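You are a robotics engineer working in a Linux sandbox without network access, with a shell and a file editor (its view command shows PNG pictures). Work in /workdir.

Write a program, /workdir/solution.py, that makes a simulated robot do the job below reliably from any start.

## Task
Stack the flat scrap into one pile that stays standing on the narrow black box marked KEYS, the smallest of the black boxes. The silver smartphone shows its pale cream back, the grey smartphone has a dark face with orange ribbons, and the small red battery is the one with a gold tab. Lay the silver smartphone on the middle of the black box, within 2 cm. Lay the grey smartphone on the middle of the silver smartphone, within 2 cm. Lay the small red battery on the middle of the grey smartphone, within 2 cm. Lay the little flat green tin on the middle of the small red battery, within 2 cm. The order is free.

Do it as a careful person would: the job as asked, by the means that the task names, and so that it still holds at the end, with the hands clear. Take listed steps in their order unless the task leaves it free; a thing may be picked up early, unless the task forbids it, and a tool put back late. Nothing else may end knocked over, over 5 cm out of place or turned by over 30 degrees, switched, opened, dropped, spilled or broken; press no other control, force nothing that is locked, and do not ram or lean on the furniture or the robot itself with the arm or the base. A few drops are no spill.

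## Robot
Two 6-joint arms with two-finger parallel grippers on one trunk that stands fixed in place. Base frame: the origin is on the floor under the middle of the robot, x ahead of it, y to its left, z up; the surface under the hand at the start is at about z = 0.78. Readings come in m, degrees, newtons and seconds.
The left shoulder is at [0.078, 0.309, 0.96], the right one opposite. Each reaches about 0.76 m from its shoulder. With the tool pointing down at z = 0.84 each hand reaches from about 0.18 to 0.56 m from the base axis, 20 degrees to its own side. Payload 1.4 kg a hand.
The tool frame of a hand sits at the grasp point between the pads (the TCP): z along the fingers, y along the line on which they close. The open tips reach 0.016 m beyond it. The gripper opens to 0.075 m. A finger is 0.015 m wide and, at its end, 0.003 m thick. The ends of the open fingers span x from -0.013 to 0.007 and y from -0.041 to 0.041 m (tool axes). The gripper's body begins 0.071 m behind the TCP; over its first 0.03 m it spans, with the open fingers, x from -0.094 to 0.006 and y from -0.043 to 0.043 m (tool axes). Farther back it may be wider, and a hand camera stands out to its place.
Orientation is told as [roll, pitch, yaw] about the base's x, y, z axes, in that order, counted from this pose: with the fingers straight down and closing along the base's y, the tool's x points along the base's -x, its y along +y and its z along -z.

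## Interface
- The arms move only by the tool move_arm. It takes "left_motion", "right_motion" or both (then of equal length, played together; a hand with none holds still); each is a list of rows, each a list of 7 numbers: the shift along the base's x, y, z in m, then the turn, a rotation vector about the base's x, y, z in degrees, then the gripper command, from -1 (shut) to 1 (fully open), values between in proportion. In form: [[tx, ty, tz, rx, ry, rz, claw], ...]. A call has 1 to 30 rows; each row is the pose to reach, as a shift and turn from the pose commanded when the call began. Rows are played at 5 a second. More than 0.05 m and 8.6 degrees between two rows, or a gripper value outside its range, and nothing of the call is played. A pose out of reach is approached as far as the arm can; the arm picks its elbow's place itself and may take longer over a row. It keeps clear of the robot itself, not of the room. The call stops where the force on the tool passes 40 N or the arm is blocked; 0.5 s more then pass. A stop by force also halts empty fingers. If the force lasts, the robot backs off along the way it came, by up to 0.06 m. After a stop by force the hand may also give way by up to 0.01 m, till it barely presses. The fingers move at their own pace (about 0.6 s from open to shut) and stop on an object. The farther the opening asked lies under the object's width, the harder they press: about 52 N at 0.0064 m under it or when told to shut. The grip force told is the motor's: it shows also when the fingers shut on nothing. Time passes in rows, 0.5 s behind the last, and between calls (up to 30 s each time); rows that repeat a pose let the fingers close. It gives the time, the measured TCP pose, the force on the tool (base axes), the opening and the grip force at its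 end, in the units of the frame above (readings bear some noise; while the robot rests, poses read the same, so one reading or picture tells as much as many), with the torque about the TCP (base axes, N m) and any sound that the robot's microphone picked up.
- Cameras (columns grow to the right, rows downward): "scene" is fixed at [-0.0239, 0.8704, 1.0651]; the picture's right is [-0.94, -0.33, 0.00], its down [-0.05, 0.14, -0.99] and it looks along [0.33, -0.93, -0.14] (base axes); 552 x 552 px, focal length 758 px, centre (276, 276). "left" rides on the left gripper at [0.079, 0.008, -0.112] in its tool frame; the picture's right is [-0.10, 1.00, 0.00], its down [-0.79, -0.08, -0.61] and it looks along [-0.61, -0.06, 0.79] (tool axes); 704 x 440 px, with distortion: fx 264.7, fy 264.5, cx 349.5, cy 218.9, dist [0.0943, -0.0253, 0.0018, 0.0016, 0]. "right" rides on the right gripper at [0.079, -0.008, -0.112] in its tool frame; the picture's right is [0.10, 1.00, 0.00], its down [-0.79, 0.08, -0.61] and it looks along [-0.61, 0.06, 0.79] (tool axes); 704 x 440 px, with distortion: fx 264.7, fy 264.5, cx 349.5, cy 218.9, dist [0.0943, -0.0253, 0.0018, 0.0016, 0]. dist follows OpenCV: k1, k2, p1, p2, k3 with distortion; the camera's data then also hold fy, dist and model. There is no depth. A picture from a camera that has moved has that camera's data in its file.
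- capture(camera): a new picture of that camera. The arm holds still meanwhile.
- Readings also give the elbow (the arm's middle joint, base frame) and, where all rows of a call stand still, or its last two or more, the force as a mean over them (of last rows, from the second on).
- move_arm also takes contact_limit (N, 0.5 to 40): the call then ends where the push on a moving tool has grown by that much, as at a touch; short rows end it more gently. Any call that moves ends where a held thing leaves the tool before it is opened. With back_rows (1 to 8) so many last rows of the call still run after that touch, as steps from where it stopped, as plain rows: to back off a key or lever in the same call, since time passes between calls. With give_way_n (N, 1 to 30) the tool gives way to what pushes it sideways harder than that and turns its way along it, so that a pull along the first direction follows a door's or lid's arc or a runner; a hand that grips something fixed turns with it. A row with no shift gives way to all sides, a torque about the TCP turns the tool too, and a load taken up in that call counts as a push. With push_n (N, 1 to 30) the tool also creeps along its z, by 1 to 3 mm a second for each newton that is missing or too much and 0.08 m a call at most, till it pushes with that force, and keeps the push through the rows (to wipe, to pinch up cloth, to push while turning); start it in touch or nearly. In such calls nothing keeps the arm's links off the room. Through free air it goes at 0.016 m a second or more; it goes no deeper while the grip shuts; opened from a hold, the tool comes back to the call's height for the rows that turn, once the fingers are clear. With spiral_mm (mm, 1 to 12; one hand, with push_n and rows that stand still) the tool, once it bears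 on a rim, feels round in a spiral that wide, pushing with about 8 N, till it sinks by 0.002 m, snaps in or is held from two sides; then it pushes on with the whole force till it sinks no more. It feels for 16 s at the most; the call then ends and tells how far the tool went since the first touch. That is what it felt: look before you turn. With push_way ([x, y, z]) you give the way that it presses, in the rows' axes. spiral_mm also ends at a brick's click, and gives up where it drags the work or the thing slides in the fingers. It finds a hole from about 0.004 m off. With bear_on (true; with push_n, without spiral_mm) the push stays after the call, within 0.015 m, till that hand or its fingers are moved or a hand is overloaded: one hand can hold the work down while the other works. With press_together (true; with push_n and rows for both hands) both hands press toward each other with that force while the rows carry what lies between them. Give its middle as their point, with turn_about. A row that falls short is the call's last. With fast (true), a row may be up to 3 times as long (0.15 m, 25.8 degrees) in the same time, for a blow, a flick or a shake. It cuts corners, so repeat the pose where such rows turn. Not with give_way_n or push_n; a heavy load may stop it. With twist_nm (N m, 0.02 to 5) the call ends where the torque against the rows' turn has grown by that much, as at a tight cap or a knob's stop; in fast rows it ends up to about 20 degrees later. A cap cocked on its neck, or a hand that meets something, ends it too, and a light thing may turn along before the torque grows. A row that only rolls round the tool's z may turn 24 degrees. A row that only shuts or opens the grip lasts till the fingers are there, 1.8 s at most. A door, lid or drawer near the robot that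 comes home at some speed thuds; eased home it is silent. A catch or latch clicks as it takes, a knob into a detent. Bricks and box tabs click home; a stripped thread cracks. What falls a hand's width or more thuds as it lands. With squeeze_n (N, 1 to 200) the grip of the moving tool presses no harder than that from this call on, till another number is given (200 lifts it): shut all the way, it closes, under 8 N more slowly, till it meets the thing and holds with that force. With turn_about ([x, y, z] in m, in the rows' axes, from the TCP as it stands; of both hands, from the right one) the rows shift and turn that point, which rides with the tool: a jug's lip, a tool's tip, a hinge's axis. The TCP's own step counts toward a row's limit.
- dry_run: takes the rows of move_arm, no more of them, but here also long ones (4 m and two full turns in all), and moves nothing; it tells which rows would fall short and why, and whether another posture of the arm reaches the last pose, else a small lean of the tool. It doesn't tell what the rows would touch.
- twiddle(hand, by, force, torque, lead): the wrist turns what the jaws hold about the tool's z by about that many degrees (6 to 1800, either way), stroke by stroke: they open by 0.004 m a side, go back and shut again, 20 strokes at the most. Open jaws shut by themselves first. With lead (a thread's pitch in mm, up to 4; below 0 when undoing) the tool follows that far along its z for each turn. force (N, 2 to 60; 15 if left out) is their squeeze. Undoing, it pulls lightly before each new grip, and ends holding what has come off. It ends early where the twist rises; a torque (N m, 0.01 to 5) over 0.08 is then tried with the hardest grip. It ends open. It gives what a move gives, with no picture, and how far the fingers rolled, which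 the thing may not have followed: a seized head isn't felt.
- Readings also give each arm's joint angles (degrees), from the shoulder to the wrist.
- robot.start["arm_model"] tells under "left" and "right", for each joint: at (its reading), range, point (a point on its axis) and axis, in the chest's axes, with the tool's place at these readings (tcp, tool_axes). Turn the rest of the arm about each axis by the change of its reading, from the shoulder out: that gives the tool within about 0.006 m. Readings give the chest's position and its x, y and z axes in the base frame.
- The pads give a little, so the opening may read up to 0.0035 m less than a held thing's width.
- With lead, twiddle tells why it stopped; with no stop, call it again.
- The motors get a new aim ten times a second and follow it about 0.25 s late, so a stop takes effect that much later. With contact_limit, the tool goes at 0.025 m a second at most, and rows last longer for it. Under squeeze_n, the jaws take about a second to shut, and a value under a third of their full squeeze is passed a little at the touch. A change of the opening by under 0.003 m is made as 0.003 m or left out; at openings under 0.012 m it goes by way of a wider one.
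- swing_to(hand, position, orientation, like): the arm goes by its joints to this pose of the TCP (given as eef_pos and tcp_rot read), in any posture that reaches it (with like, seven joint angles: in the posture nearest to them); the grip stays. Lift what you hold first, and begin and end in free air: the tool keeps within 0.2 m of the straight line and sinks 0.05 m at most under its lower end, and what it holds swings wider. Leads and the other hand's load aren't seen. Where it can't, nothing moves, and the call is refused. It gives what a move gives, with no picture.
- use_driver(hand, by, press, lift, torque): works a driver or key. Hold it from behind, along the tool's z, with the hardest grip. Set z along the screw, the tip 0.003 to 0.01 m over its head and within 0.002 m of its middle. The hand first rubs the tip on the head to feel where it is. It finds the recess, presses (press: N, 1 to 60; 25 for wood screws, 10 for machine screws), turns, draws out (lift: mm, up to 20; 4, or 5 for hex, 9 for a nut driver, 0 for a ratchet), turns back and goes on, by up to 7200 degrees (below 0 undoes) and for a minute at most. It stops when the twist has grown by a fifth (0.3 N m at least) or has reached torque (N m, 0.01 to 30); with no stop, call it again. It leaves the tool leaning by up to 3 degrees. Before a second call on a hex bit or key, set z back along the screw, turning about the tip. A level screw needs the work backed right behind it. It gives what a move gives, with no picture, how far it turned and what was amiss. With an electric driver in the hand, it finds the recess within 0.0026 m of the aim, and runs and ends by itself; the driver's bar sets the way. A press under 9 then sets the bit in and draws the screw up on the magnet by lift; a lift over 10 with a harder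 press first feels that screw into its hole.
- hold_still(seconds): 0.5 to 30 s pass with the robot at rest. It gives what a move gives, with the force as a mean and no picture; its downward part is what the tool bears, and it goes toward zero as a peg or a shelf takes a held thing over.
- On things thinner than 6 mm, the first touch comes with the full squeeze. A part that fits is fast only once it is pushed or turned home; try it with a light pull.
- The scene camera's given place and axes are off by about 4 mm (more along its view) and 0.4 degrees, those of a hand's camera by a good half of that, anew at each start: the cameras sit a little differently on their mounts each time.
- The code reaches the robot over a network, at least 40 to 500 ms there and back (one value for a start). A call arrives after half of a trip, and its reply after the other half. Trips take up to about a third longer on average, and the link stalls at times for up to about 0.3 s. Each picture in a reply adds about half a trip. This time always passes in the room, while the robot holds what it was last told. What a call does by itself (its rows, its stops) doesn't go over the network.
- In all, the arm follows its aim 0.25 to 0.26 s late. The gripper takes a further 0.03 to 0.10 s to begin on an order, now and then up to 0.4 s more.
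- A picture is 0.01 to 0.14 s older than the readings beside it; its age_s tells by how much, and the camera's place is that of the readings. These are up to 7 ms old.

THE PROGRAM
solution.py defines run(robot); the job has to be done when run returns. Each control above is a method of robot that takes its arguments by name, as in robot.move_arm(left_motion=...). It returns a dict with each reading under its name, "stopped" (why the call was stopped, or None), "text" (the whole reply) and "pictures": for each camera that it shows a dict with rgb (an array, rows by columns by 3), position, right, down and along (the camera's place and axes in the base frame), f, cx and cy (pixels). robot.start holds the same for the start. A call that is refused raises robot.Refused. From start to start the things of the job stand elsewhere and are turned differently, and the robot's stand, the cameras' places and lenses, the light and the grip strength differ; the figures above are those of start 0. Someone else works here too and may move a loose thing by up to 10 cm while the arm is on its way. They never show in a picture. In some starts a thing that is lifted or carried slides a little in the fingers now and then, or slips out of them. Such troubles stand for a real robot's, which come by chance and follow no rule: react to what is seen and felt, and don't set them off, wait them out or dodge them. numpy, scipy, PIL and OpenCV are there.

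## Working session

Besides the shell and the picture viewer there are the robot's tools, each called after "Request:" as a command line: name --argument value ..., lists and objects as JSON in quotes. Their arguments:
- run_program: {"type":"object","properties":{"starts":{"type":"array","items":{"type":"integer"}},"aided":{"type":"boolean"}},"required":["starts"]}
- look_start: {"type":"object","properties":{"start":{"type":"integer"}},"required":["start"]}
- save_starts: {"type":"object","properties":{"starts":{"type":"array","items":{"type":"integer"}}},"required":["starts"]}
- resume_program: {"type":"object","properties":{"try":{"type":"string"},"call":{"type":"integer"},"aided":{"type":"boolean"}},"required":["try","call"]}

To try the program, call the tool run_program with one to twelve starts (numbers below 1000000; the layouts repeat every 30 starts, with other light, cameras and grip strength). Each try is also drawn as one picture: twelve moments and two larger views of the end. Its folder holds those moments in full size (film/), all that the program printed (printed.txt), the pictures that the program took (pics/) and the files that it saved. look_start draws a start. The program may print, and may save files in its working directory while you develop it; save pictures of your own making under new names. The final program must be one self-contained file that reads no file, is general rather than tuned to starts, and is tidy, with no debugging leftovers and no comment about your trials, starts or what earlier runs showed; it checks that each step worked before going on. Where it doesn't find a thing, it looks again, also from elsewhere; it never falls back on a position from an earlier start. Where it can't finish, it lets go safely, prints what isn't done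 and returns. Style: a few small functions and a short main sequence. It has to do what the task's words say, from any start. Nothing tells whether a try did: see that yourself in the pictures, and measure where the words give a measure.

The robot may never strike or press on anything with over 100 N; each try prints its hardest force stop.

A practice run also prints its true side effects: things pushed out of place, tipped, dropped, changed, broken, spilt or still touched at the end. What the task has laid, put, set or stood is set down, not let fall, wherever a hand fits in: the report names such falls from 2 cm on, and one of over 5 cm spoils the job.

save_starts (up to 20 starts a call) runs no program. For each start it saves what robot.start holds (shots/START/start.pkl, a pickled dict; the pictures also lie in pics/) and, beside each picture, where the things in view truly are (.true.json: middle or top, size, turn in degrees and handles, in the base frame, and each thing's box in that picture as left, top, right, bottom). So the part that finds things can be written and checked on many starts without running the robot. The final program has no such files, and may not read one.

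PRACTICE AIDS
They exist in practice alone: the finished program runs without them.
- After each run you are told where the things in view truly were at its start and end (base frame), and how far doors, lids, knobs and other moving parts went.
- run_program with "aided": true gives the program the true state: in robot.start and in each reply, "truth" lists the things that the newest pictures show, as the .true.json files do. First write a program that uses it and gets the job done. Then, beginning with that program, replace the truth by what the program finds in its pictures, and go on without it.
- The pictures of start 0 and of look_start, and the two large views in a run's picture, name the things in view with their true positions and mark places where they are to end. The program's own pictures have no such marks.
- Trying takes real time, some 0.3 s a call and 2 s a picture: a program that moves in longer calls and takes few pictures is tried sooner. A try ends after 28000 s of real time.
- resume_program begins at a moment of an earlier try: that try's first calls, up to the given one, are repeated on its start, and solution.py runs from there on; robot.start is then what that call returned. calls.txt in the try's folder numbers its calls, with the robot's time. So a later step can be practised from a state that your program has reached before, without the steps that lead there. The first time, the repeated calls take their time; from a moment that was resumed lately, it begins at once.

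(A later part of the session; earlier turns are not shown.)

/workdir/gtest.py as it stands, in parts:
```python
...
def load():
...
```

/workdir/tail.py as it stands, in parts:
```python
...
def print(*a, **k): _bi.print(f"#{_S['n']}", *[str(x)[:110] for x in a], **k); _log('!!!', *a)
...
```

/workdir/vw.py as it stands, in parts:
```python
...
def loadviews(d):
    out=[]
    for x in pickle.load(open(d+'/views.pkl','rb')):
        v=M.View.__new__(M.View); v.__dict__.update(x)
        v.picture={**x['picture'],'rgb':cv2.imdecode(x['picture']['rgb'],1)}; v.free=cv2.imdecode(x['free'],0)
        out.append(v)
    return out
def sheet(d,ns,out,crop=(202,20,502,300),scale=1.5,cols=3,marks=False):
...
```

```bash
cd /workdir && sed -n 680,1000p main.py; cat tail.py; cat lg.sh; cat meas.py
```

```text
    best = (cheapest((cost + grip_cost(things | {grip.name: goal}, grip), grip, goal) for cost, goal in goals)
            for grip in ways)
    return [option for option in best if option]


def best_move(things, options):
    return cheapest((cost + grip_cost(things, grip), grip, goal) for cost, grip, goal in options)


def move_aside(things, name, ways, front):
    """The best move of a thing to a free spot, or None."""
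    return best_move(things, deliveries(things, takeable(things, ways[name]), free_spots(things, name, front)))


def move_on(things, name, ways, front):
    """The best move of a thing to the pile, else to a spot from which another grip gets it there, or None."""
    onward = deliveries(things, ways[name], stacking_goals(things, name, ways))
    if (move := best_move(things, onward)) or not takeable(things, ways[name]):
        return move
    spots = [(cost + then[0], spot) for cost, spot in free_spots(things, name, front)
             if (then := best_move(things | {name: spot}, onward))]
    return best_move(things, deliveries(things, takeable(things, ways[name]), spots))


def moves(things, name, ways, front):
    """Moves that bring a thing nearer the pile: its own, that of a neighbour in its way, that of the pile's top."""
    def without(names):
        return {n: pose for n, pose in things.items() if n not in names}

    yield move_on(things, name, ways, front)
    pile = piled(things)
    loose = [n for n in PILE[1:] if n in things and n != name and (n not in pile or name == "display")]
    for count in range(1, len(loose) + 1):
        for others in itertools.combinations(loose, count):
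            if move_on(without(others), name, ways, front):
                yield from (move_aside(things, other, ways, front) for other in others)
    if any(takeable(without(pile[1:]), ways[n]) and not takeable(things, ways[n]) for n in {name, *loose} - {*pile}):
        yield move_aside(things, pile[-1], ways, front)


def plan(things, name, ways, front):
    """The grip and goal of the next move, or None."""
    return next((move[1:] for move in moves(things, name, ways, front) if move), None)


# ---------------------------------------------------------------- the job

class Job:
    def __init__(self, robot):
        self.arms = [Arm(robot, "right", -1), Arm(robot, "left", 1)]
        self.map, self.front = [], None
        self.ways = {name: list(grips(name, self.arms)) for name in BELOW}
        self.things, self.last_seen, self.held = {}, {}, None
        self.mishaps = 0  # with the grey phone

    def in_parts(self):
        """Whether the display is taken to have slid on the grey phone, so that it has to be laid back first."""
        return self.mishaps > 1

    def look(self, arm):
        view = arm.view()
        if len(align([view], self.map)):
            arm.error = offset(view.hand(), arm.read_pose())
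        return view

    def survey(self, shift):
        """Looks over the bench with both hands' cameras, from places moved by shift, and finds the things."""
        views, readings = [], []
        self.arms[1].park()
        for arm in self.arms:
            for x, y, z, lean in (0.28, 0.05, 0.97, 0), (0.45, 0.13, 0.96, 10), (0.29, 0.24, 0.98, 0):
                arm.travel(hand_pose([x + shift[0], (y + shift[1]) * arm.side, z], 0, lean), 0.1, WIDE)
                views.append(arm.view())
                readings.append(arm.read_pose())
            arm.park()
        specks = align(views, self.map)
        if len(specks) < 200:
            raise Setback("the bench isn't seen")
        if not self.map:
            self.map, self.front = views, np.percentile(specks[:, 0], 0.3)
        for arm, view, reading in zip(self.arms, views[::3], readings[::3]):
            arm.error = offset(view.hand(), reading)
        self.last_seen |= self.things
        self.things = self.find_all(views)

    def find_all(self, views):
        """Finds the things from the top of the pile down. What is hidden by others is taken to have stayed."""
        found = {}
        for name in reversed(IN_PARTS if self.in_parts() else PILE):
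            last = self.last_seen.get(name)
            near = [] if last is None else [pose for pose in found.values() if apart(pose, last) < 0.05]
            if any(pose[2, 3] > last[2, 3] + 0.003 for pose in near):
                likeness, pose = fit(views, name, last)
                pose = pose if likeness > 0.6 else last
            else:
                pose = locate(views, name, self.searches(views, name))
            if pose is not None or near and name == "box":
                found[name] = last if pose is None else pose
        if "display" in found:
            found.setdefault("phone body", body_under(found["display"]))
        return found

    def searches(self, views, name):
        """Sets of guesses at a thing's pose: where it was, moved along with the pile, on the bench, on other things."""
        depth, known = SIZE[name][2], self.last_seen
        if name in known:
            yield [known[name]]
        if name in piled(known)[1:]:
            yield guesses(views, name, self.front, known[name], 0.13)
        if name == "display":
            yield guesses(views, name, self.front, level(0, 0, BENCH + SIZE["grey phone"][2]))
        yield guesses(views, name, self.front, level(0, 0, BENCH + depth))
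        if name != "box":
            for top, _ in blocks(known, name):
                yield guesses(views, name, self.front, raised(top, depth), 0.06)

    def confirm(self, view, name):
        """Sees whether a thing is still in its place, and notes where it is now."""
        last = self.things[name]
        pose = locate([view], name, [[last], guesses([view], name, self.front, last, 0.13)])
        if pose is not None:
            self.things[name] = pose
        return pose is not None and not differ(pose, last)

    def pick(self, grip):
        name, arm = grip.name, grip.arm
        arm.travel(self.things[name] @ grip.pose, 0.075, grip.opening)
        for height in 0.035, 0.015, None:
            if not self.confirm(self.look(arm), name):
                raise Setback(f"the {name} has moved")
            if height:
                arm.settle(raised(self.things[name] @ grip.pose, height))
        self.held = grip
        too_high = self.straddle(grip)
        arm.set_opening(grip.width - BITE)
        slack = 0.001 if name == "grey phone" else 0.004  # its display alone is only a little narrower
        likeness, pose = fit([self.look(arm)], name, self.things[name])
        if likeness < FAINT or abs(arm.gap() - grip.width + 0.0006) > slack:
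            raise Setback(f"the fingers missed the {name}")
        across = arm.pose()[:3, 1]
        arm.correct(across * (across @ (pose @ grip.pose - arm.pose())[:3, 3]) - [0, 0, too_high])
        if too_high:
            arm.height_doubt = 0.003
        self.held, arm.pinch = replace(grip, pose=inv(pose) @ arm.pose()), arm.gap()
        arm.lift(0.008)
        arm.rest()

    def straddle(self, grip):
        """Lowers the open fingers beside a thing, till their tips touch the bench or nearly what it lies on.

        Returns how much too high the tips are reckoned, where the bench has shown that."""
        arm, goal, too_high = grip.arm, self.things[grip.name] @ grip.pose, 0
        if tip_height(goal) > 0.003:
            arm.lower(raised(goal, 0.0025), 0)
        elif not arm.lower(goal, 0.01):
            raise Setback("the fingers don't feel the bench")
        elif tip_height(arm.pose()) < arm.height_doubt:
            too_high = tip_height(arm.pose())
        if arm.pose()[2, 3] - too_high - goal[2, 3] > np.clip(0.65 * SIZE[grip.name][2], 0.003, 0.0045):
            raise Setback("something is in the fingers' way")
        return too_high

    def watch_hold(self):
        """Takes a picture, notes how the held thing has slid in the fingers, and masks it in that picture."""
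        name, arm = self.held.name, self.held.arm
        view = self.look(arm)
        pose = locate([view], name, [[view.hand() @ inv(self.held.pose)]], FAINT)
        if pose is None:
            raise Setback(f"the {name} has slid in the fingers")
        self.held = replace(self.held, pose=inv(pose) @ view.hand())
        view.hide(apply(pose, np.vstack([face for _, face in FACES[name]]) / 1000))
        return view

    def carrying_height(self):
        """The height of the finger tips at which the held thing clears all others, though the arm dips on its way."""
        name, hand = self.held.name, self.held.arm.pose()
        underside = apply(hand @ inv(self.held.pose), face_points(name, -SIZE[name][2]))
        highest = max((top[2, 3] for top, _ in blocks(self.things, name)), default=BENCH)
        return highest + 0.023 + tip_height(hand) - underside[..., 2].min()

    def carry(self, hand):
        self.held.arm.travel(hand, self.carrying_height())

    def viewpoint(self, view, hand, name, tried):
        """An untried place over the bench, near a pose of the hand, from which a thing shows past the held one."""
        def cost(pose):
            hidden = 1 - view.sample(apply(view.hand() @ inv(pose), top))[1].mean()
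            detour = 10 * (apart(view.hand(), pose) + apart(pose, hand)) + abs(offset(pose, hand)[5])
            distance = 10 * apart(pose @ inv(view.mount), self.things[name])
            strain = max(0, *self.held.arm.strains(pose))
            return 10 * hidden + detour + distance + strain ** 4 + 5 * any(apart(pose, old) < 0.05 for old in tried)

        top = apply(self.things[name], face_points(name, 0, 0.01))
        shifts, rise = np.linspace(-0.105, 0.105, 15), self.carrying_height() - tip_height(hand)
        places = [nudge(hand, np.array([x, y, rise, 0, 0, turn]))
                  for x in shifts for y in shifts for turn in (-0.5, 0, 0.5)]
        return min((pose for pose in places if pose[0, 3] > self.front + 0.025), key=cost, default=hand)

    def aim(self):
        """The held thing's goal on the pile, after a fresh look at the pile from beside it."""
        name, support = self.held.name, BELOW[self.held.name]
        view, tried = self.watch_hold(), []
        for _ in range(4):
            options = deliveries(self.things, [self.held], stacking_goals(self.things, name, self.ways))
            if not options:
                break
            goal, last = options[0][2], self.things[support]
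            tried.append(self.viewpoint(view, goal @ self.held.pose, support, tried))
            self.carry(tried[-1])
            view = self.watch_hold()
            if self.confirm(view, support):
                return self.things[support] @ inv(last) @ goal
        raise Setback(f"the {support} isn't where the {name} can be laid on it")

    def place(self, goal):
        name, arm = self.held.name, self.held.arm
        self.carry(goal @ self.held.pose)
        for height in 0.02, 0.013:
            arm.settle(raised(goal @ self.held.pose, height))
            self.watch_hold()
        hand, origin = goal @ self.held.pose, self.things[name]
        self.things[name] = goal
        if not arm.lower(hand, 0.005) or arm.pose()[2, 3] > hand[2, 3] + 0.007:
            self.things[name] = origin
            raise Setback(f"the {name} doesn't come to rest at the right height")
        self.let_go()
        if not self.confirm(self.look(arm), name):
            raise Setback(f"the {name} has not stayed where it was laid")

    def let_go(self):
        """Opens the hand, with the finger tips raised just enough not to drag what is under them, and leaves."""
        arm = self.held.arm
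        arm.lift(0.0008)
        arm.set_opening(min(arm.gap() + 0.014, self.held.opening))
        self.held = None
        arm.lift(0.008)
        arm.travel(None, tip_height(arm.pose()) + 0.03)

    def put_down(self):
        """Lays whatever is still in a hand back in its place if that is near, else on a free spot of the bench."""
        if not self.held:
            return
        name, arm = self.held.name, self.held.arm
        self.mishaps += name == "grey phone"
        arm.rest()
        if arm.gap() > arm.opening + 0.003:
            if apart(arm.pose(), self.things[name] @ self.held.pose) > 0.012:
                spots = deliveries(self.things, [self.held], free_spots(self.things, name, self.front))
                goal = spots[0][2] if spots else self.things[name]
                self.carry(goal @ self.held.pose)
                self.look(arm)
                self.things[name] = goal
            arm.lower(self.things[name] @ self.held.pose, 0.03)
        self.let_go()

    def transfer(self, grip, goal):
        """Moves a thing to a spot on the bench, or onto the thing that it belongs on."""
        stacking = goal[2, 3] - SIZE[grip.name][2] > BENCH + 0.003
        grip.cost += 0.5  # so that a grip which keeps failing gives way to others
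        for arm in self.arms:
            if arm is not grip.arm:
                arm.park()
        self.pick(grip)
        self.place(self.aim() if stacking else goal)
        if stacking and grip.name == "display":
            del self.things["phone body"]
            self.things["grey phone"], self.mishaps = self.things.pop("display"), 0

    def missing(self):
        return PILE[len(piled(self.things)):]

    def build(self):
        """Moves things till the pile is whole."""
        for _ in range(10):
            if not self.missing():
                return
            name = "display" if self.in_parts() else self.missing()[0]
            move = name in self.things and plan(self.things, name, self.ways, self.front)
            if not move:
                self.mishaps = 0
                raise Setback(f"the {name} isn't seen or can't be taken")
            self.transfer(*move)


def run(robot):
    job = Job(robot)
    for shift in [(0, 0), (0, 0), (-0.03, 0.04), (0.02, -0.04)] * 4:
        try:
            job.put_down()
            job.survey(shift)
            if not job.missing():
                print("The pile stands.")
                return
            job.build()
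        except Setback as setback:
            print(f"Setback: {setback}.")
    for step in job.put_down, job.put_down, *(arm.park for arm in job.arms):
        with contextlib.suppress(Setback):
            step()
    print("Not done: the pile is unchecked or lacks these things:", *job.missing(), sep="\n  ")


# ======== development logging ========
import pickle as _pk, time as _tm, sys as _sys, builtins as _bi
np.set_printoptions(precision=1, suppress=True, linewidth=200)
_U = np.array([1e3] * 3 + [57.3] * 3)
_S = {'n': 0, 'views': [], 'truth': {}}
_F = open('log.txt', 'w')
def _log(*a): _bi.print(*a, file=_F, flush=True)
def print(*a, **k): _bi.print(f"#{_S['n']}", *[str(x)[:110] for x in a], **k); _log('!!!', *a)
def _p6(T):
    return np.r_[T[:3, 3] * 1e3, Rotation.from_matrix(T[:3, :3]).as_euler('ZYX', degrees=True)]
def _who(k=2):
    f = _sys._getframe(k); o = []
    while f and len(o) < 3:
        if not f.f_code.co_name.startswith(('_', '<')): o.append(f.f_code.co_name)
        f = f.f_back
    return '<'.join(o)
_play = Arm.play
def _lplay(self, poses, **o):
    b = self.pose()
    try: _play(self, poses, **o)
    finally:
        r = self.reply
        _log(f"  #{_S['n']} t{r['clock']} {self.name[0]} {_who()} n{len(poses)} ask{offset(poses[-1], b)[:3]*1e3} got{offset(self.pose(), b)[:3]*1e3} rot{offset(self.pose(), poses[-1])[3:]*57.3} z{tip_height(self.pose())*1e3:.1f} F{r[self.name+'_wrist_force']} o{r[self.name+'_opening']} g{r[self.name+'_gripper_force']}", *[f'{k}:{v}' for k, v in r.items() if 'sound' in k or 'heard' in k], *([r['text'][:400]] if r['stopped'] else []))
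Arm.play = _lplay
_rest = Arm.rest
def _lrest(self):
    b = self.pose(); c = _S['n']; _rest(self); k = _S['n'] - c
    if np.linalg.norm(offset(self.pose(), b)[:3]) > 0.0005: _log('  REST', k, offset(self.pose(), b) * _U)
Arm.rest = _lrest
_view = Arm.view
def _lview(self):
    v = _view(self); v.n = _S['n']; v.arm = self.name; v.free0 = v.free.copy(); v.gap = self.gap(); _S['views'].append(v); return v
Arm.view = _lview
_corr = Arm.correct
def _lcorr(self, shift):
    _corr(self, shift); _log('CORRECT', self.name, shift * 1e3, '->', self.mount[:3, 3] * 1e3)
Arm.correct = _lcorr
_align = align
def align(views, fixed=()):
    b = [v.hand() for v in views]; out = _align(views, fixed)
    if len(views) == 1: _log(f"LOOK #{views[0].n} specks {len(out)} change{offset(views[0].hand(), b[0])*_U} err{offset(views[0].hand(), views[0].read @ views[0].mount)*_U} tipz {tip_height(views[0].hand())*1e3:.1f}")
    else: _log('SURVEY', len(out), 'front', np.percentile(out[:, 0], 0.3).round(3))
    return out
_fit = fit
def fit(views, name, pose, ways=LYING):
    s, T = _fit(views, name, pose, ways)
    if _sys._getframe(1).f_code.co_name != '<genexpr>':
        _log(f"  FIT {_who()} {name} s={s:.2f} own{offset(inv(pose) @ T, np.eye(4))*_U} at{_p6(T)}")
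        views[0].__dict__.setdefault('fits', []).append((name, pose, T, s, _who()))
    elif s > 0.4: _log(f"    guess {name} s={s:.2f} at{_p6(T)}")
    return s, T
_fa = Job.find_all
def _lfa(self, views):
    f = _fa(self, views)
    for n in IN_PARTS if self.in_parts() else PILE: _log('FOUND', n, _p6(f[n]) if n in f else None)
    return f
Job.find_all = _lfa
_plan = plan
def plan(things, name, *a):
    t = _tm.process_time(); m = _plan(things, name, *a)
    if not m: return m
    g, goal = m
    _log('PLAN', g.name, g.arm.name, Rotation.from_matrix(g.pose[:3, :3] @ DOWN).as_euler('ZYX', degrees=True), 'open', round(g.opening, 3), 'strain', np.round(g.arm.strains(things[g.name] @ g.pose), 1), np.round(g.arm.strains(goal @ g.pose), 1), 'to', _p6(goal), 'cpu', round(_tm.process_time() - t, 1))
    if goal[2, 3] < 0.8: print('via bench:' if goal[2, 3] - SIZE[g.name][2] < 0.783 else 'refit', g.name)
    return g, goal
class _Proxy:
    def __init__(s, r):
        s.r = r; s.start = dict(r.start); s.Refused = r.Refused
        if not {'left', 'right'} <= set(s.start.get('pictures') or {}):
            s.start['pictures'] = {c: r.capture(camera=c)['pictures'][c] for c in ('left', 'right')}
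    def __getattr__(s, k):
        def f(**a):
            _S['n'] += 1; return getattr(s.r, k)(**a)
        return f
_SEED = {}
_MISHAPS = 0
_init = Job.__init__
def _linit(self, robot):
    _init(self, robot); self.last_seen = {n: level(x / 1e3, y / 1e3, z / 1e3, a) for n, (x, y, z, a) in _SEED.items()}; self.mishaps = _MISHAPS
Job.__init__ = _linit
_CAP = 7
_surv0 = Job.survey
def _csurv(self, shift):
    _S['nsurv'] = _S.get('nsurv', 0) + 1
    if _S['nsurv'] > _CAP: raise SystemExit
    _surv0(self, shift)
Job.survey = _csurv
_run = run
def run(robot):
    try: _run(_Proxy(robot))
    except SystemExit: print('CAPPED')
    finally:
        _log('CPU', _tm.process_time(), 'calls', _S['n'], 'pictures', len(_S['views']))
        _pk.dump([{**{k: x for k, x in v.__dict__.items() if k not in ('picture', 'free', 'free0', 'marks', 'rays')}, 'picture': {**v.picture, 'rgb': cv2.imencode('.png', v.picture['rgb'])[1]}, 'free': cv2.imencode('.png', v.free0)[1]} for v in _S['views']], open('views.pkl', 'wb'))
#!/bin/bash
# lg.sh run from to : log lines between call numbers
awk -v a=$2 -v b=$3 '{ if (match($0,/#[0-9]+/)) n=substr($0,RSTART+1,RLENGTH-1)+0; if (n>=a && n<=b) print }' runs/$1/log.txt | sed -e 's/<build<run//; s/<build//; s/  */ /g; s/\[ /[/g' | cut -c1-${4:-170}
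"""meas.py: paste 'truly, at the end' lines on stdin -> offsets in mm"""
import re,sys,numpy as np
for l in sys.stdin:
    T=[(n.strip(),np.array(eval(p))) for n,p in re.findall(r'([\w ]+) middle (\[[^\]]*\])',l.split('):',1)[-1])]
    g=lambda n:[p for k,p in T if k==n]
    P=[g('spares box')[0],*sorted(g('old smartphone'),key=lambda p:p[2]),g('small scrap battery')[0],g('solder wick tin')[0]]
    print([round(float(np.linalg.norm((a-b)[:2]))*1e3) for a,b in zip(P[1:],P)],[p[2] for p in P])
```

```bash
cd /workdir && ls runs | tail -12; ./lg.sh 029_start166 296 372 190
```

```text
025_start132
026_start157
026_start176
026_start183
027_start93
028_start67
029_start151
029_start152
029_start155
029_start162
029_start166
029_start175
 #296 t459.6 r lift<pick<transfer n2 ask[0. 0. 4.] got[0.3 -0.3 0.1] rot[0. 0. 0.] z-0.2 F[4.3, 3.0, 0.1] o0.0278 g52.6
 #297 t460.6 r lift<pick<transfer n2 ask[-0.3 0.3 4. ] got[0.1 0.2 0.1] rot[0. 0. 0.] z-0.1 F[-0.5, -0.6, -0.2] o0.0278 g52.0
 #298 t461.7 r lift<pick<transfer n2 ask[-0.4 0.1 4. ] got[-1.3 -0.1 0.1] rot[-0.2 0.3 0. ] z0.0 F[-1.4, -0.3, -0.9] o0.0278 g51.9
 #299 t462.7 r lift<pick<transfer n2 ask[0.9 0.2 4. ] got[-2.4 -1.6 0.9] rot[-0.7 1.1 0.1] z0.9 F[-0.8, -0.8, -0.9] o0.0278 g52.1
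 #300 t463.8 r lift<pick<transfer n2 ask[3.3 1.8 4. ] got[1.2 0.5 0.7] rot[-0.5 0.7 0.1] z1.6 F[2.8, 1.5, -1.8] o0.0278 g51.9
 #301 t464.8 r lift<pick<transfer n2 ask[2.1 1.3 4. ] got[2.2 1.1 4.9] rot[0.1 -0. -0.3] z6.5 F[4.0, 2.7, -1.7] o0.0278 g52.5
 #302 t465.8 r lift<pick<transfer n2 ask[-0.1 0.2 4. ] got[0.5 0.7 2.6] rot[0.2 -0.2 -0.3] z9.2 F[5.0, 3.9, -1.1] o0.0278 g52.3
LOOK #304 specks 563 change[-0.3 -0.5 -0.7 0. 0.1 0.1] err[3.6 3.4 1.8 2.3 -0.3 -2. ] tipz 8.6
 guess tin s=0.78 at[548.4 91.2 794.9 142.7 0. -0.3]
 #305 t470.1 r move<travel<carry n8 ask[0. 0. 66.2] got[-0.7 -1.3 62.8] rot[-0.3 0.5 0.1] z71.4 F[0.9, 0.9, -1.6] o0.0278 g53.0
 #306 t473.0 r move<travel<carry n11 ask[-121.6 -59.5 3.4] got[-116.1 -55.7 12.8] rot[0.4 0.4 0.5] z84.2 F[2.4, 1.7, -1.1] o0.0278 g52.6
LOOK #308 specks 1471 change[-0.8 2.6 2.1 1.2 -1. -0.1] err[2.8 6. 3.9 3.5 -1.3 -2.1] tipz 86.3
 guess tin s=0.75 at[434.8 30.3 872.6 100. -1.5 -0.8]
 guess battery s=0.77 at[385.8 8.8 822.5 -81. 0. 0. ]
 #309 t476.3 r move<travel<carry n4 ask[-48.9 -21. -11. ] got[-49.4 -23.5 -10.8] rot[-0.5 0.6 -0.1] z75.4 F[3.1, 3.1, -0.7] o0.0278 g52.3
 #311 t478.9 r move<settle<place n3 ask[0.6 2.5 -13.2] got[0.6 3.4 -5.9] rot[0.6 -0.7 -0.2] z69.6 F[1.3, 1.6, 0.2] o0.0278 g52.2
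 #312 t479.9 r move<settle<place n2 ask[-0. -0.9 -7.3] got[-0.5 -0.4 -5.7] rot[0.3 -0.4 -0.2] z63.9 F[-1.1, -2.5, 0.0] o0.0278 g52.5
 #313 t481.0 r move<settle<place n2 ask[0.5 -0.5 -1.6] got[-0.2 -1.5 -2.7] rot[-0.3 -0. 0.1] z61.1 F[-1.9, -2.7, 0.5] o0.0278 g52.2
 #314 t482.0 r move<settle<place n2 ask[0.7 1. 1.1] got[-0.1 0.2 -0.1] rot[-0.1 0.1 0.2] z61.0 F[-0.5, -1.4, 0.2] o0.0278 g52.4
LOOK #315 specks 1273 change[-1.6 0.6 -0.7 0.1 -0.1 0.1] err[1.2 6.6 3.2 3.6 -1.4 -2.1] tipz 60.3
 guess tin s=0.72 at[383.6 8.7 846.6 100. -0. -0. ]
 #316 t483.9 r move<settle<place n2 ask[2.2 0.3 -5.1] got[-0.9 -0.1 -6.1] rot[-0.2 0.6 0.5] z54.2 F[-4.7, -6.7, 0.1] o0.0278 g52.5
 #317 t484.9 r move<settle<place n2 ask[3.1 0.4 1. ] got[2.9 1. 1.6] rot[0. 0.2 0.1] z55.8 F[-3.0, -2.9, 0.1] o0.0278 g52.8
LOOK #318 specks 1180 change[-0.6 0.4 -0.2 0. -0. 0.2] err[0.7 7. 3.1 3.6 -1.4 -1.9] tipz 55.7
 guess tin s=0.74 at[385. 9.6 841.9 97.7 -0.1 0.2]
 #319 t486.9 r lower<place<transfer n2 ask[0.7 -1. -5.4] got[5.9 3.5 1.2] rot[0.8 -1.1 -0.9] z57.0 F[-0.2, 1.5, 2.8] o0.0278 g52.4
 #320 t487.9 r lower<place<transfer n2 ask[0. 0. -5.9] got[0.1 0.3 -5.6] rot[0.1 -0.2 0.1] z51.4 F[-0.2, 1.3, 3.2] o0.0278 g52.5
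 #321 t489.0 r lower<place<transfer n2 ask[-5.3 -4.8 -3.6] got[1. -0.3 -0.4] rot[0.8 -1.5 -0. ] z51.0 F[1.6, 2.4, 2.7] o0.0278 g52.6
 #322 t490.1 r lower<place<transfer n2 ask[0. 0. -3.5] got[1.8 1.7 -0.7] rot[0.6 -0.7 -0.2] z50.4 F[1.5, 3.0, 3.8] o0.0278 g52.1
 #323 t491.2 r lower<place<transfer n2 ask[0. 0. -3.2] got[0.4 0.4 -0.2] rot[0.1 -0.2 0.1] z50.2 F[0.0, 1.7, 4.5] o0.0278 g52.6
 #324 t492.2 r lower<place<transfer n2 ask[0. 0. -3.1] got[0.6 1. -0.2] rot[0.4 -0.3 -0.1] z50.0 F[-0.7, 0.8, 5.4] o0.0278 g52.3
 #325 t493.2 r lower<place<transfer n2 ask[0. 0. -3.] got[1.2 1.2 -0.5] rot[0.3 -0.3 -0. ] z49.6 F[-0.3, 0.6, 5.3] o0.0278 g52.8
 #326 t494.3 r lower<place<transfer n2 ask[0. 0. -2.8] got[1.7 1.8 -0.5] rot[0.5 -0.5 0. ] z49.1 F[-0.9, 0.6, 6.1] o0.0278 g52.0
 #327 t495.3 r lower<place<transfer n2 ask[0. 0. 19.2] got[-4.3 -5.7 1.9] rot[-1.6 1.4 0. ] z50.9 F[-0.1, 0.2, -0.5] o0.0278 g52.2
!!! Setback: the tin doesn't come to rest at the right height.
 #329 t498.0 r move<travel<carry n4 ask[0. 0. 24.2] got[-11.6 -12.1 8.3] rot[-2.8 3.1 0.3] z58.9 F[-0.4, -0.9, -2.7] o0.0278 g52.3
 #330 t499.4 r move<travel<carry n4 ask[11.6 12.1 15.9] got[10.8 12.3 16. ] rot[0. 0.6 0.3] z75.1 F[2.5, 4.6, -2.3] o0.0278 g52.1
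 #331 t501.3 r move<travel<carry n6 ask[-60.9 -72.2 0.1] got[-54.9 -67.9 6.2] rot[0.9 -0.4 0. ] z81.2 F[2.4, 2.6, -0.9] o0.0278 g52.5
LOOK #333 specks 1740 change[0.8 -1.5 1.2 0.1 -0.2 -0.3] err[1.5 5.5 4.3 3.8 -1.6 -2.2] tipz 82.4
 #334 t504.6 r lower<put_down<run n2 ask[-6.6 -2.9 -6. ] got[-8. -2.6 -5.2] rot[0.2 0. 0. ] z77.1 F[1.8, 1.7, -1.0] o0.0278 g52.3
 #335 t505.6 r lower<put_down<run n2 ask[1.4 -0.3 -6. ] got[0.5 0. -1.5] rot[0.5 -0.2 -0.1] z75.7 F[0.5, 0.3, 1.7] o0.0278 g51.9
 #336 t506.6 r lower<put_down<run n2 ask[0. 0. -6.] got[-0.1 0.8 -4.7] rot[0.1 -0.1 0.2] z71.0 F[1.0, 0.9, 1.1] o0.0278 g52.7
 #337 t507.7 r lower<put_down<run n2 ask[1. -1.1 -6. ] got[0. -1.9 -7.4] rot[-0.2 0.1 -0.3] z63.5 F[0.0, -0.6, 0.6] o0.0278 g52.1
 #338 t508.8 r lower<put_down<run n2 ask[1. 0.8 -6. ] got[2.5 2.3 -5.3] rot[0.2 -0.1 -0.1] z58.3 F[0.7, 1.8, 0.5] o0.0278 g52.2
 #339 t509.8 r lower<put_down<run n2 ask[-1.5 -1.5 -6. ] got[-1.2 -2. -5.7] rot[0.2 -0.1 -0.1] z52.6 F[-0.7, 0.6, 1.6] o0.0278 g52.3
 #340 t510.9 r lower<put_down<run n2 ask[-0.3 0.5 -6. ] got[-0.9 0.5 -6.8] rot[-0.5 0.2 0.3] z45.7 F[-1.0, -0.3, 1.6] o0.0278 g52.5
 #341 t511.9 r lower<put_down<run n2 ask[0.6 -0. -6. ] got[1.1 0. -7.1] rot[-0.1 -0.1 0.1] z38.7 F[0.8, 1.6, 1.7] o0.0278 g52.3
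 #342 t513.0 r lower<put_down<run n2 ask[-0.5 -0. -6. ] got[0.2 0.1 -4.4] rot[0.1 -0.3 0.1] z34.3 F[-0.2, 1.0, 2.3] o0.0278 g52.0
 #343 t514.0 r lower<put_down<run n2 ask[-0.7 -0.1 -6. ] got[-1.5 -1. -5.5] rot[-0.1 0. -0.2] z28.7 F[-0.4, 0.3, 1.4] o0.0278 g52.0
 #344 t515.1 r lower<put_down<run n2 ask[0.8 0.9 -6. ] got[0.4 2.2 -1.8] rot[0.4 0.3 0.4] z26.9 F[-1.5, -0.7, 5.4] o0.0278 g52.3
 #345 t516.1 r lower<put_down<run n2 ask[0.4 -1.3 -6. ] got[-0.9 1.3 -0.7] rot[0.6 0.5 0.7] z26.2 F[-0.1, -0.9, 11.4] o0.0278 g52.4
 #346 t517.2 r lower<put_down<run n2 ask[0. 0. 6.] got[0.3 -0.2 0.1] rot[0. 0. 0.] z26.3 F[-0.9, -0.3, 6.3] o0.0278 g52.6
 #347 t518.2 r lift<let_go<put_down n2 ask[0. 0. 1.2] got[0. 0. 0.] rot[0. 0. 0.] z26.3 F[-0.2, -0.4, 5.9] o0.0278 g52.1
 #348 t519.3 r lift<let_go<put_down n2 ask[0. 0. 1.2] got[0. 0. 0.1] rot[0. 0. 0.] z26.4 F[-0.5, -1.1, 6.1] o0.0278 g52.5
 #349 t520.3 r lift<let_go<put_down n2 ask[0. 0. 1.2] got[-0.4 0.2 0. ] rot[0. 0. 0.] z26.4 F[-0.6, -1.6, 3.2] o0.0278 g52.7
 #350 t521.4 r lift<let_go<put_down n2 ask[0.4 -0.2 1.2] got[0.2 -0.3 0.1] rot[0. 0. 0.] z26.5 F[-0.2, -1.5, 2.9] o0.0278 g52.6
 #351 t522.4 r lift<let_go<put_down n2 ask[0.2 0.1 1.2] got[0.3 -0.4 -0.1] rot[-0.1 0. -0.2] z26.4 F[-0.5, -1.2, 1.2] o0.0278 g52.6
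 #352 t523.5 r lift<let_go<put_down n2 ask[-0.1 0.5 1.2] got[0.3 -1.6 0.2] rot[-0.3 0. -0.5] z26.6 F[0.1, -2.0, -0.4] o0.0278 g52.3
 #353 t524.6 r lift<let_go<put_down n2 ask[-0.4 2.1 1.2] got[-0.9 0.9 0.1] rot[-0.3 -0. -0.3] z26.7 F[-0.4, -0.7, 0.1] o0.0278 g52.3
 #354 t525.6 r lift<let_go<put_down n2 ask[0.5 1.2 1.2] got[0.2 -0.3 0. ] rot[-0.4 -0. -0.5] z26.7 F[-1.7, -2.2, -1.4] o0.0278 g52.0
 #355 t526.7 r lift<let_go<put_down n2 ask[0.3 1.5 1.2] got[0.3 0.7 0.3] rot[-0.5 -0.1 -0.1] z27.0 F[-0.2, -0.1, -1.2] o0.0278 g52.5
 #356 t527.7 r lift<let_go<put_down n2 ask[0. 0.8 1.2] got[0.8 0.7 0.8] rot[-0.2 -0.3 0.2] z27.8 F[1.6, 3.3, -0.6] o0.0278 g52.5
 #357 t529.8 r set_opening<let_go<put_down n6 ask[0. 0. 0.] got[-0.2 0.1 0.1] rot[0. 0. 0.] z27.9 F[0.8, 0.2, -1.7] o0.0418 g0.0
 #358 t530.8 r lift<let_go<put_down n2 ask[0. 0. 4.] got[-1. -1.8 2. ] rot[-0.3 0.3 -0.1] z29.9 F[0.8, -0.8, -1.7] o0.0418 g0.1
 #359 t531.9 r lift<let_go<put_down n2 ask[1. 1.8 4. ] got[1.7 2.9 6.8] rot[0.4 -0.4 0.2] z36.8 F[1.4, 1.4, -1.2] o0.0418 g0.0
 #360 t533.5 r move<travel<let_go n5 ask[0. 0. 30.] got[0. -1.4 25.9] rot[-0.4 0.3 0. ] z62.6 F[0.2, -0.4, -2.7] o0.0418 g0.0
 #362 t536.3 r move<travel<survey n5 ask[0. 0. 37.3] got[0.2 -0.6 38.2] rot[-0. 0. 0.] z100.9 F[1.1, 0.7, -2.4] o0.0418 g0.0
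 #363 t539.2 r move<travel<survey n11 ask[-71.3 -31.6 72.1] got[-71.5 -30.1 77.9] rot[2.5 -0.5 1.4] z179.7 F[-2.2, -2.4, -2.4] o0.0748 g0.1
 #366 t543.6 r move<travel<survey n11 ask[170.2 -81.5 -15.8] got[168.4 -78.9 -13.2] rot[0.3 0.6 -0.7] z165.6 F[-3.7, -1.6, -0.4] o0.0748 g0.0
 #369 t548.4 r move<travel<survey n12 ask[-158.2 -112.6 17.4] got[-151.5 -113.6 15.5] rot[-0.1 -0.6 0.3] z182.0 F[3.1, 0.3, 1.8] o0.0748 g0.1
 #372 t552.5 r move<travel<park n9 ask[13.3 -139. 2. ] got[6.5 -137.7 2.1] rot[0. 0.8 0.2] z184.2 F[-3.6, 1.9, -1.0] o0.0748 g0.0
```

```bash
cd /workdir && grep -n "FOUND\|PLAN\|!!!" runs/029_start166/log.txt | cut -c1-200; cat vw.py; ls runs/029_start166 | head -20
```

```text
24:FOUND box [388.3  14.4 800.   39.3   0.    0. ]
25:FOUND silver phone [433.4 205.7 788.  -89.8   0.    0. ]
26:FOUND grey phone [ 378.8 -122.6  789.5  -90.4    0.     0. ]
27:FOUND battery [469.9  49.9 785.  -90.3   0.    0. ]
28:FOUND tin [550.6  20.8 786.  -16.8   0.    0. ]
29:PLAN silver phone left [0. 0. 0.] open 0.074 strain [-1.1 -0.9 -4.6 -1.6] [-0.3 -0.3 -5.5 -1.3] to [388.3  14.4 808.   39.3   0.    0. ] cpu 0.7
110:PLAN grey phone right [180. -10.   0.] open 0.072 strain [-1.7 -1.4 -4.  -2.2] [ 0.  -0.6 -5.8 -6.2] to [ 389.6   14.8  817.5 -140.7    0.     0. ] cpu 0.6
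182:PLAN battery left [ 90. -10.   0.] open 0.066 strain [ 0.3 -0.5 -6.2 -4.3] [-0.3 -0.5 -5.4 -2.9] to [382.7   8.7 822.5 -80.6   0.    0. ] cpu 0.1
264:PLAN tin right [ 90. -38.   0.] open 0.051 strain [ 0.6 -1.4 -6.4 -3.4] [-2.  -2.6 -3.7 -4.2] to [385.3   8.5 828.5 -81.3   0.    0. ] cpu 0.1
280:!!! Setback: the tin has moved.
308:FOUND box [388.   14.5 800.   39.5   0.    0. ]
309:FOUND silver phone [389.9  14.8 808.   39.6   0.    0. ]
310:FOUND grey phone [ 389.3   10.7  817.5 -140.7    0.     0. ]
311:FOUND battery [385.1   8.4 822.5 -80.4   0.    0. ]
312:FOUND tin [545.5  90.6 786.  144.3   0.    0. ]
313:PLAN tin right [-90. -38.   0.] open 0.051 strain [ 0.7 -1.7 -6.6 -5.1] [-2.  -2.7 -3.7 -4.3] to [385.1   8.4 828.5  99.6   0.    0. ] cpu 0.0
375:!!! Setback: the tin doesn't come to rest at the right height.
432:FOUND box [388.   14.5 800.   39.5   0.    0. ]
433:FOUND silver phone [389.9  14.8 808.   39.6   0.    0. ]
434:FOUND grey phone [ 389.3   10.7  817.5 -140.7    0.     0. ]
435:FOUND battery [380.    1.3 822.5 -79.7   0.    0. ]
436:FOUND tin [330.6 -58.5 786.   94.8   0.    0. ]
437:PLAN tin left [180. -10.   0.] open 0.043 strain [-0.2 -0.8 -5.6 -4.2] [-0.2 -0.3 -5.6 -1.9] to [ 380.     1.3  828.5 -154.7    0.     0. ] cpu 0.3
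558:FOUND box [388.   14.5 800.   39.5   0.    0. ]
559:FOUND silver phone [389.9  14.8 808.   39.6   0.    0. ]
560:FOUND grey phone [ 389.3   10.7  817.5 -140.7    0.     0. ]
561:FOUND battery [379.7   1.2 822.5 -80.8   0.    0. ]
562:FOUND tin [ 378.1    2.3  830.  -124.2    2.3    2.7]
563:!!! The pile stands.
import pickle, numpy as np, cv2, main as M
def loadviews(d):
    out=[]
    for x in pickle.load(open(d+'/views.pkl','rb')):
        v=M.View.__new__(M.View); v.__dict__.update(x)
        v.picture={**x['picture'],'rgb':cv2.imdecode(x['picture']['rgb'],1)}; v.free=cv2.imdecode(x['free'],0)
        out.append(v)
    return out
def sheet(d,ns,out,crop=(202,20,502,300),scale=1.5,cols=3,marks=False):
    V={v.n:v for v in loadviews(d)}; ims=[]
    for n in ns:
        v=V[n]; im=v.picture['rgb'][...,::-1].copy()
        x0,y0,x1,y1=crop; im=cv2.resize(im[y0:y1,x0:x1],None,fx=scale,fy=scale,interpolation=cv2.INTER_CUBIC)
        if marks:
            for name,p0,T,s,w in getattr(v,'fits',[]):
                if w.startswith('find'): continue
                l,wd,h=M.SIZE[name]
                P=v.project(M.apply(T,M.outline(l*1e3,wd*1e3,1)/1000))
                cv2.polylines(im,[((P-[x0,y0]+.5)*scale*16).astype(np.int32)],True,(255,255,0),1,cv2.LINE_AA,4)
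        cv2.putText(im,str(n),(4,18),0,0.6,(0,255,255),2); ims.append(im)
    while len(ims)%cols: ims.append(ims[0]*0)
    cv2.imwrite(out,np.vstack([np.hstack(ims[i:i+cols]) for i in range(0,len(ims),cols)]))
calls.txt
film
film.png
log.txt
pics
printed.txt
solution.py
views.pkl
```

```bash
cd /workdir && ls runs/029_start166/film runs/029_start166/pics | head -80; export OMP_NUM_THREADS=1; python -c "
import vw
V=vw.loadviews('runs/029_start166'); print([v.n for v in V])
vw.sheet('runs/029_start166',[333,365,371,368],'s166b.png',crop=(0,0,704,440),scale=1,cols=2)
"
```

```text
runs/029_start166/film:
00_0s.png
01_26s.png
02_81s.png
03_102s.png
04_129s.png
05_165s.png
06_227s.png
07_287s.png
08_356s.png
09_455s.png
10_637s.png
11_737s.png

runs/029_start166/pics:
000_left.json
000_left.png
000_right.json
000_right.png
000_scene.json
000_scene.png
006_right.json
006_right.png
010_right.json
010_right.png
013_right.json
013_right.png
020_left.json
020_left.png
024_left.json
024_left.png
027_left.json
027_left.png
034_left.json
034_left.png
039_left.json
039_left.png
045_left.json
045_left.png
060_left.json
060_left.png
071_left.json
071_left.png
078_left.json
078_left.png
087_left.json
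087_left.png
090_left.json
090_left.png
118_left.json
118_left.png
126_right.json
126_right.png
131_right.json
131_right.png
135_right.json
135_right.png
146_right.json
146_right.png
155_right.json
155_right.png
159_right.json
159_right.png
165_right.json
165_right.png
168_right.json
168_right.png
190_right.json
190_right.png
197_left.json
197_left.png
203_left.json
203_left.png
208_left.json
208_left.png
221_left.json
221_left.png
229_left.json
229_left.png
234_left.json
[5, 8, 11, 16, 19, 22, 27, 31, 36, 49, 58, 63, 71, 73, 98, 104, 109, 112, 122, 130, 134, 139, 142, 162, 168, 173, 178, 190, 198, 202, 209, 214, 238, 245, 248, 253, 256, 259, 264, 267, 270, 276, 281, 285, 295, 304, 308, 315, 318, 333, 365, 368, 371, 376, 379, 382, 387, 391, 396, 407, 415, 419, 425, 430, 455, 462, 465, 468, 473, 476, 479]
```

View /workdir/runs/029_start166/film.png

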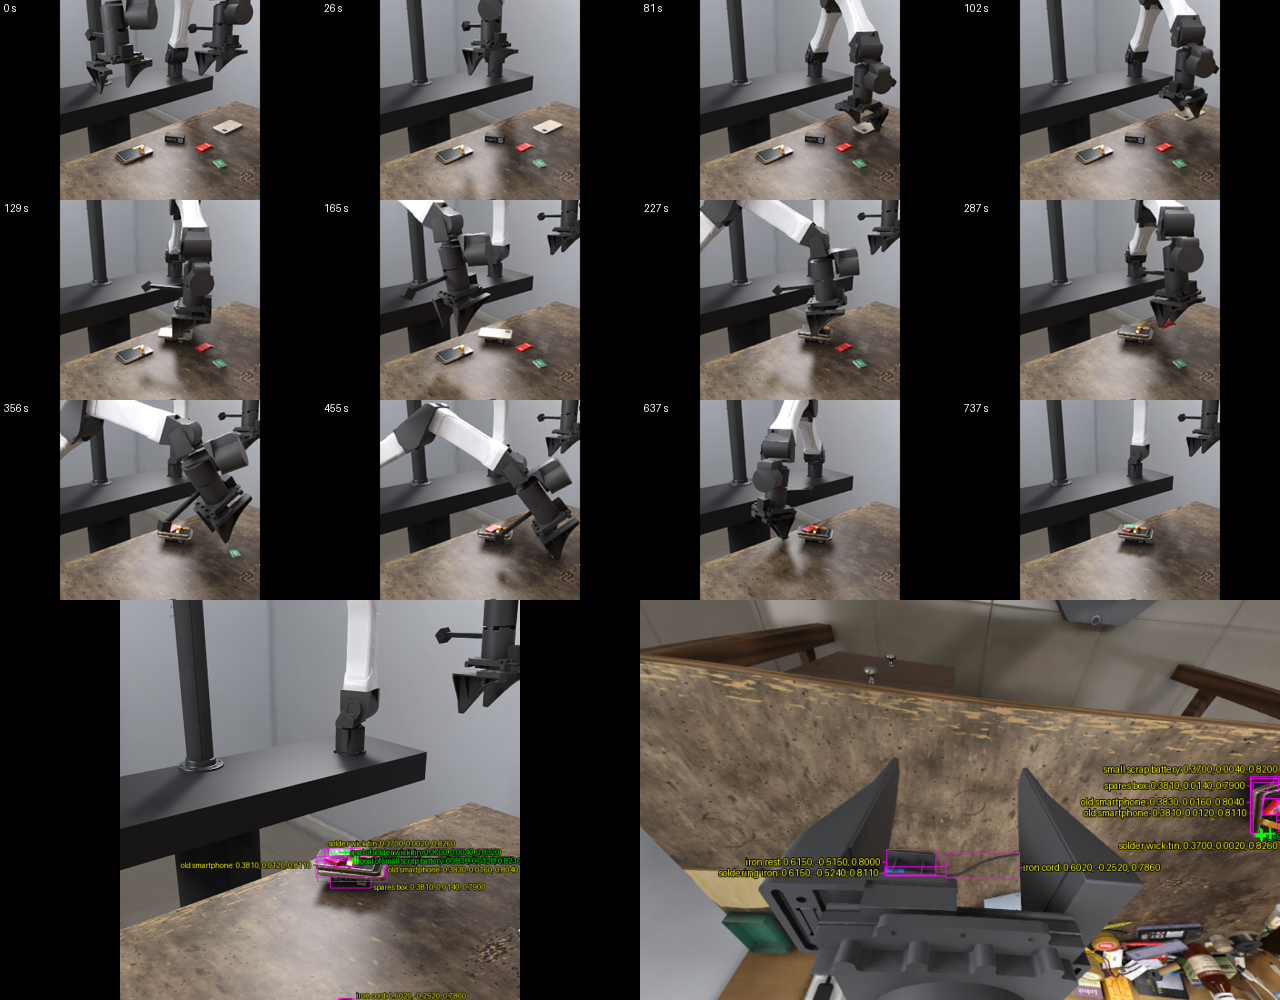

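View /workdir/s166b.png

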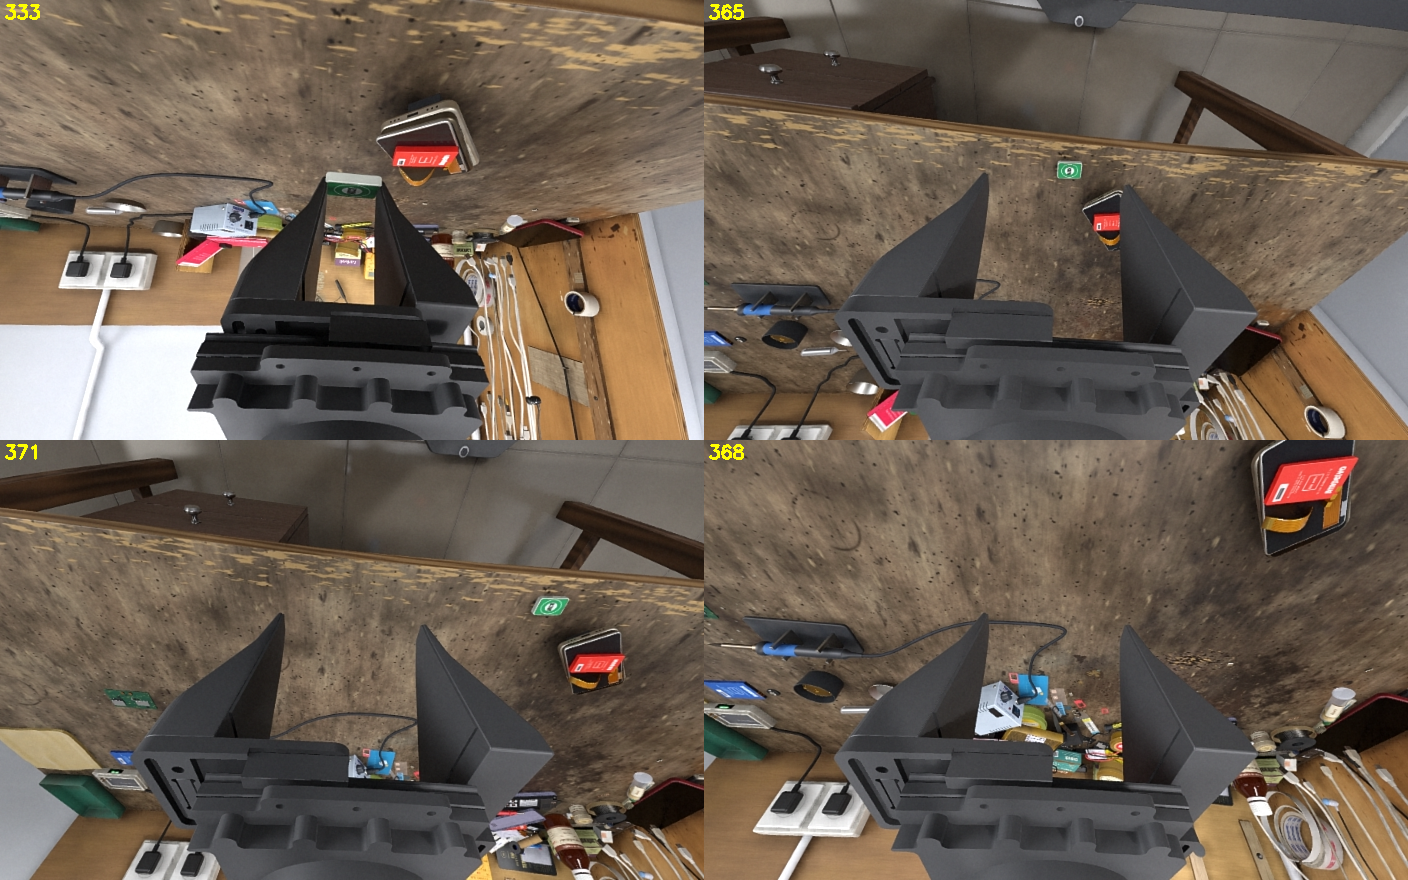

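View /workdir/runs/029_start166/pics/000_scene.png

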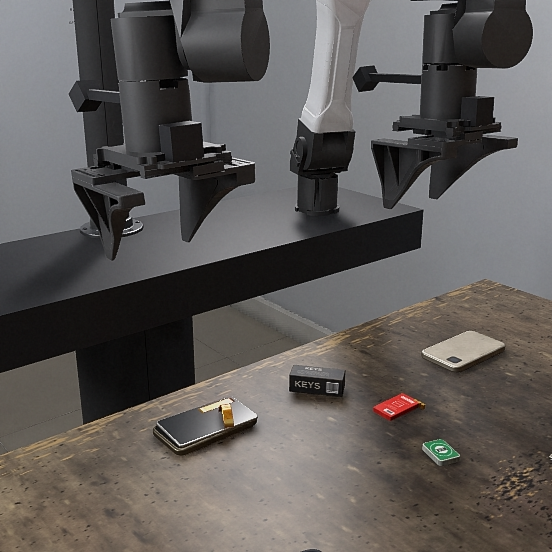

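```bash
cd /workdir && cat runs/029_start166/pics/000_scene.json; echo; grep -n "^34[3-7]\|^ *34[3-7]" runs/029_start166/calls.txt | cut -c1-400; grep SURVEY runs/029_start166/log.txt
```

```text
{"position": [0.8715, -0.4417, 1.1592], "right": [0.6252, 0.7804, 0.0], "down": [0.2716, -0.2176, -0.9375], "along": [-0.7316, 0.5861, -0.348], "f": 723.6, "cx": 276.0, "cy": 276.0, "age_s": 0.082}
343:343 514.0 s move_arm
344:344 515.1 s move_arm
345:345 516.1 s move_arm
346:346 517.2 s move_arm
347:347 518.2 s move_arm
SURVEY 4856 front 0.299
SURVEY 17481 front 0.286
SURVEY 15176 front 0.298
SURVEY 18694 front 0.299
```

```bash
cd /workdir && export OMP_NUM_THREADS=1 && python -c "
import json,numpy as np
c=json.load(open('runs/029_start166/pics/000_scene.json'))
P=np.array(c['position']);
def ray(u,v): return np.array(c['along'])+np.array(c['right'])*(u-276)/c['f']+np.array(c['down'])*(v-276)/c['f']
r=ray(318,208)
for ax,val in ((0,0.06),(1,0.3)):
    t=(val-P[ax])/r[ax]; print('base',P+t*r)
for z in (0.86,0.87,0.88,0.89):
  for uv in ((422,208),(0,315),(200,264)):
    r=ray(*uv); t=(z-P[2])/r[2]; print(z,uv,(P+t*r).round(3))
"
python - <<'E'
import pickle,numpy as np,glob
d=pickle.load(open('/workdir/shots/0/start.pkl','rb')) if glob.glob('/workdir/shots/0/start.pkl') else None
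print(d['arm_model']['right'] if d else None)
E
```

```text
base [0.06       0.29213346 0.86661165]
base [0.0513009  0.3        0.86347516]
0.86 (422, 208) [0.145 0.438 0.86 ]
0.86 (0, 315) [ 0.154 -0.234  0.86 ]
0.86 (200, 264) [0.15  0.015 0.86 ]
0.87 (422, 208) [0.169 0.408 0.87 ]
0.87 (0, 315) [ 0.178 -0.241  0.87 ]
0.87 (200, 264) [ 0.174 -0.     0.87 ]
0.88 (422, 208) [0.194 0.379 0.88 ]
0.88 (0, 315) [ 0.202 -0.248  0.88 ]
0.88 (200, 264) [ 0.198 -0.015  0.88 ]
0.89 (422, 208) [0.218 0.35  0.89 ]
0.89 (0, 315) [ 0.226 -0.255  0.89 ]
0.89 (200, 264) [ 0.222 -0.031  0.89 ]
{'at': [16.13, 13.44, 0.0, 94.05, 73.14, 89.63, 16.09], 'range': [[-148.0, 173.0], [-88.0, 118.0], [0.0, 0.0], [2.0, 175.0], [-88.0, 88.0], [2.0, 178.0], [-118.0, 118.0]], 'point': [[0.06, -0.3, -0.0409], [0.0792, -0.2944, 0.0], [0.0792, -0.2944, 0.0], [0.1382, -0.2774, 0.2568], [0.38, -0.2074, 0.2403], [0.4171, -0.1967, 0.1659], [0.3787, -0.2076, 0.131]], 'axis': [[0.0, 0.0, 1.0], [-0.2778, 0.9606, 0.0], [0.0, 0.0, 0.0], [-0.2778, 0.9606, 0.0], [-0.2778, 0.9606, 0.0], [-0.9606, -0.2778, 0.0112], [-0.0126, 0.0031, -0.9999]], 'slides': [False, False, False, False, False, False, False], 'tcp': [0.3331, -0.2072, 0.0006], 'tool_axes': [[-0.9999, -0.0007, 0.0126], [-0.0007, 1.0, 0.0031], [-0.0126, 0.0031, -0.9999]]}
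```

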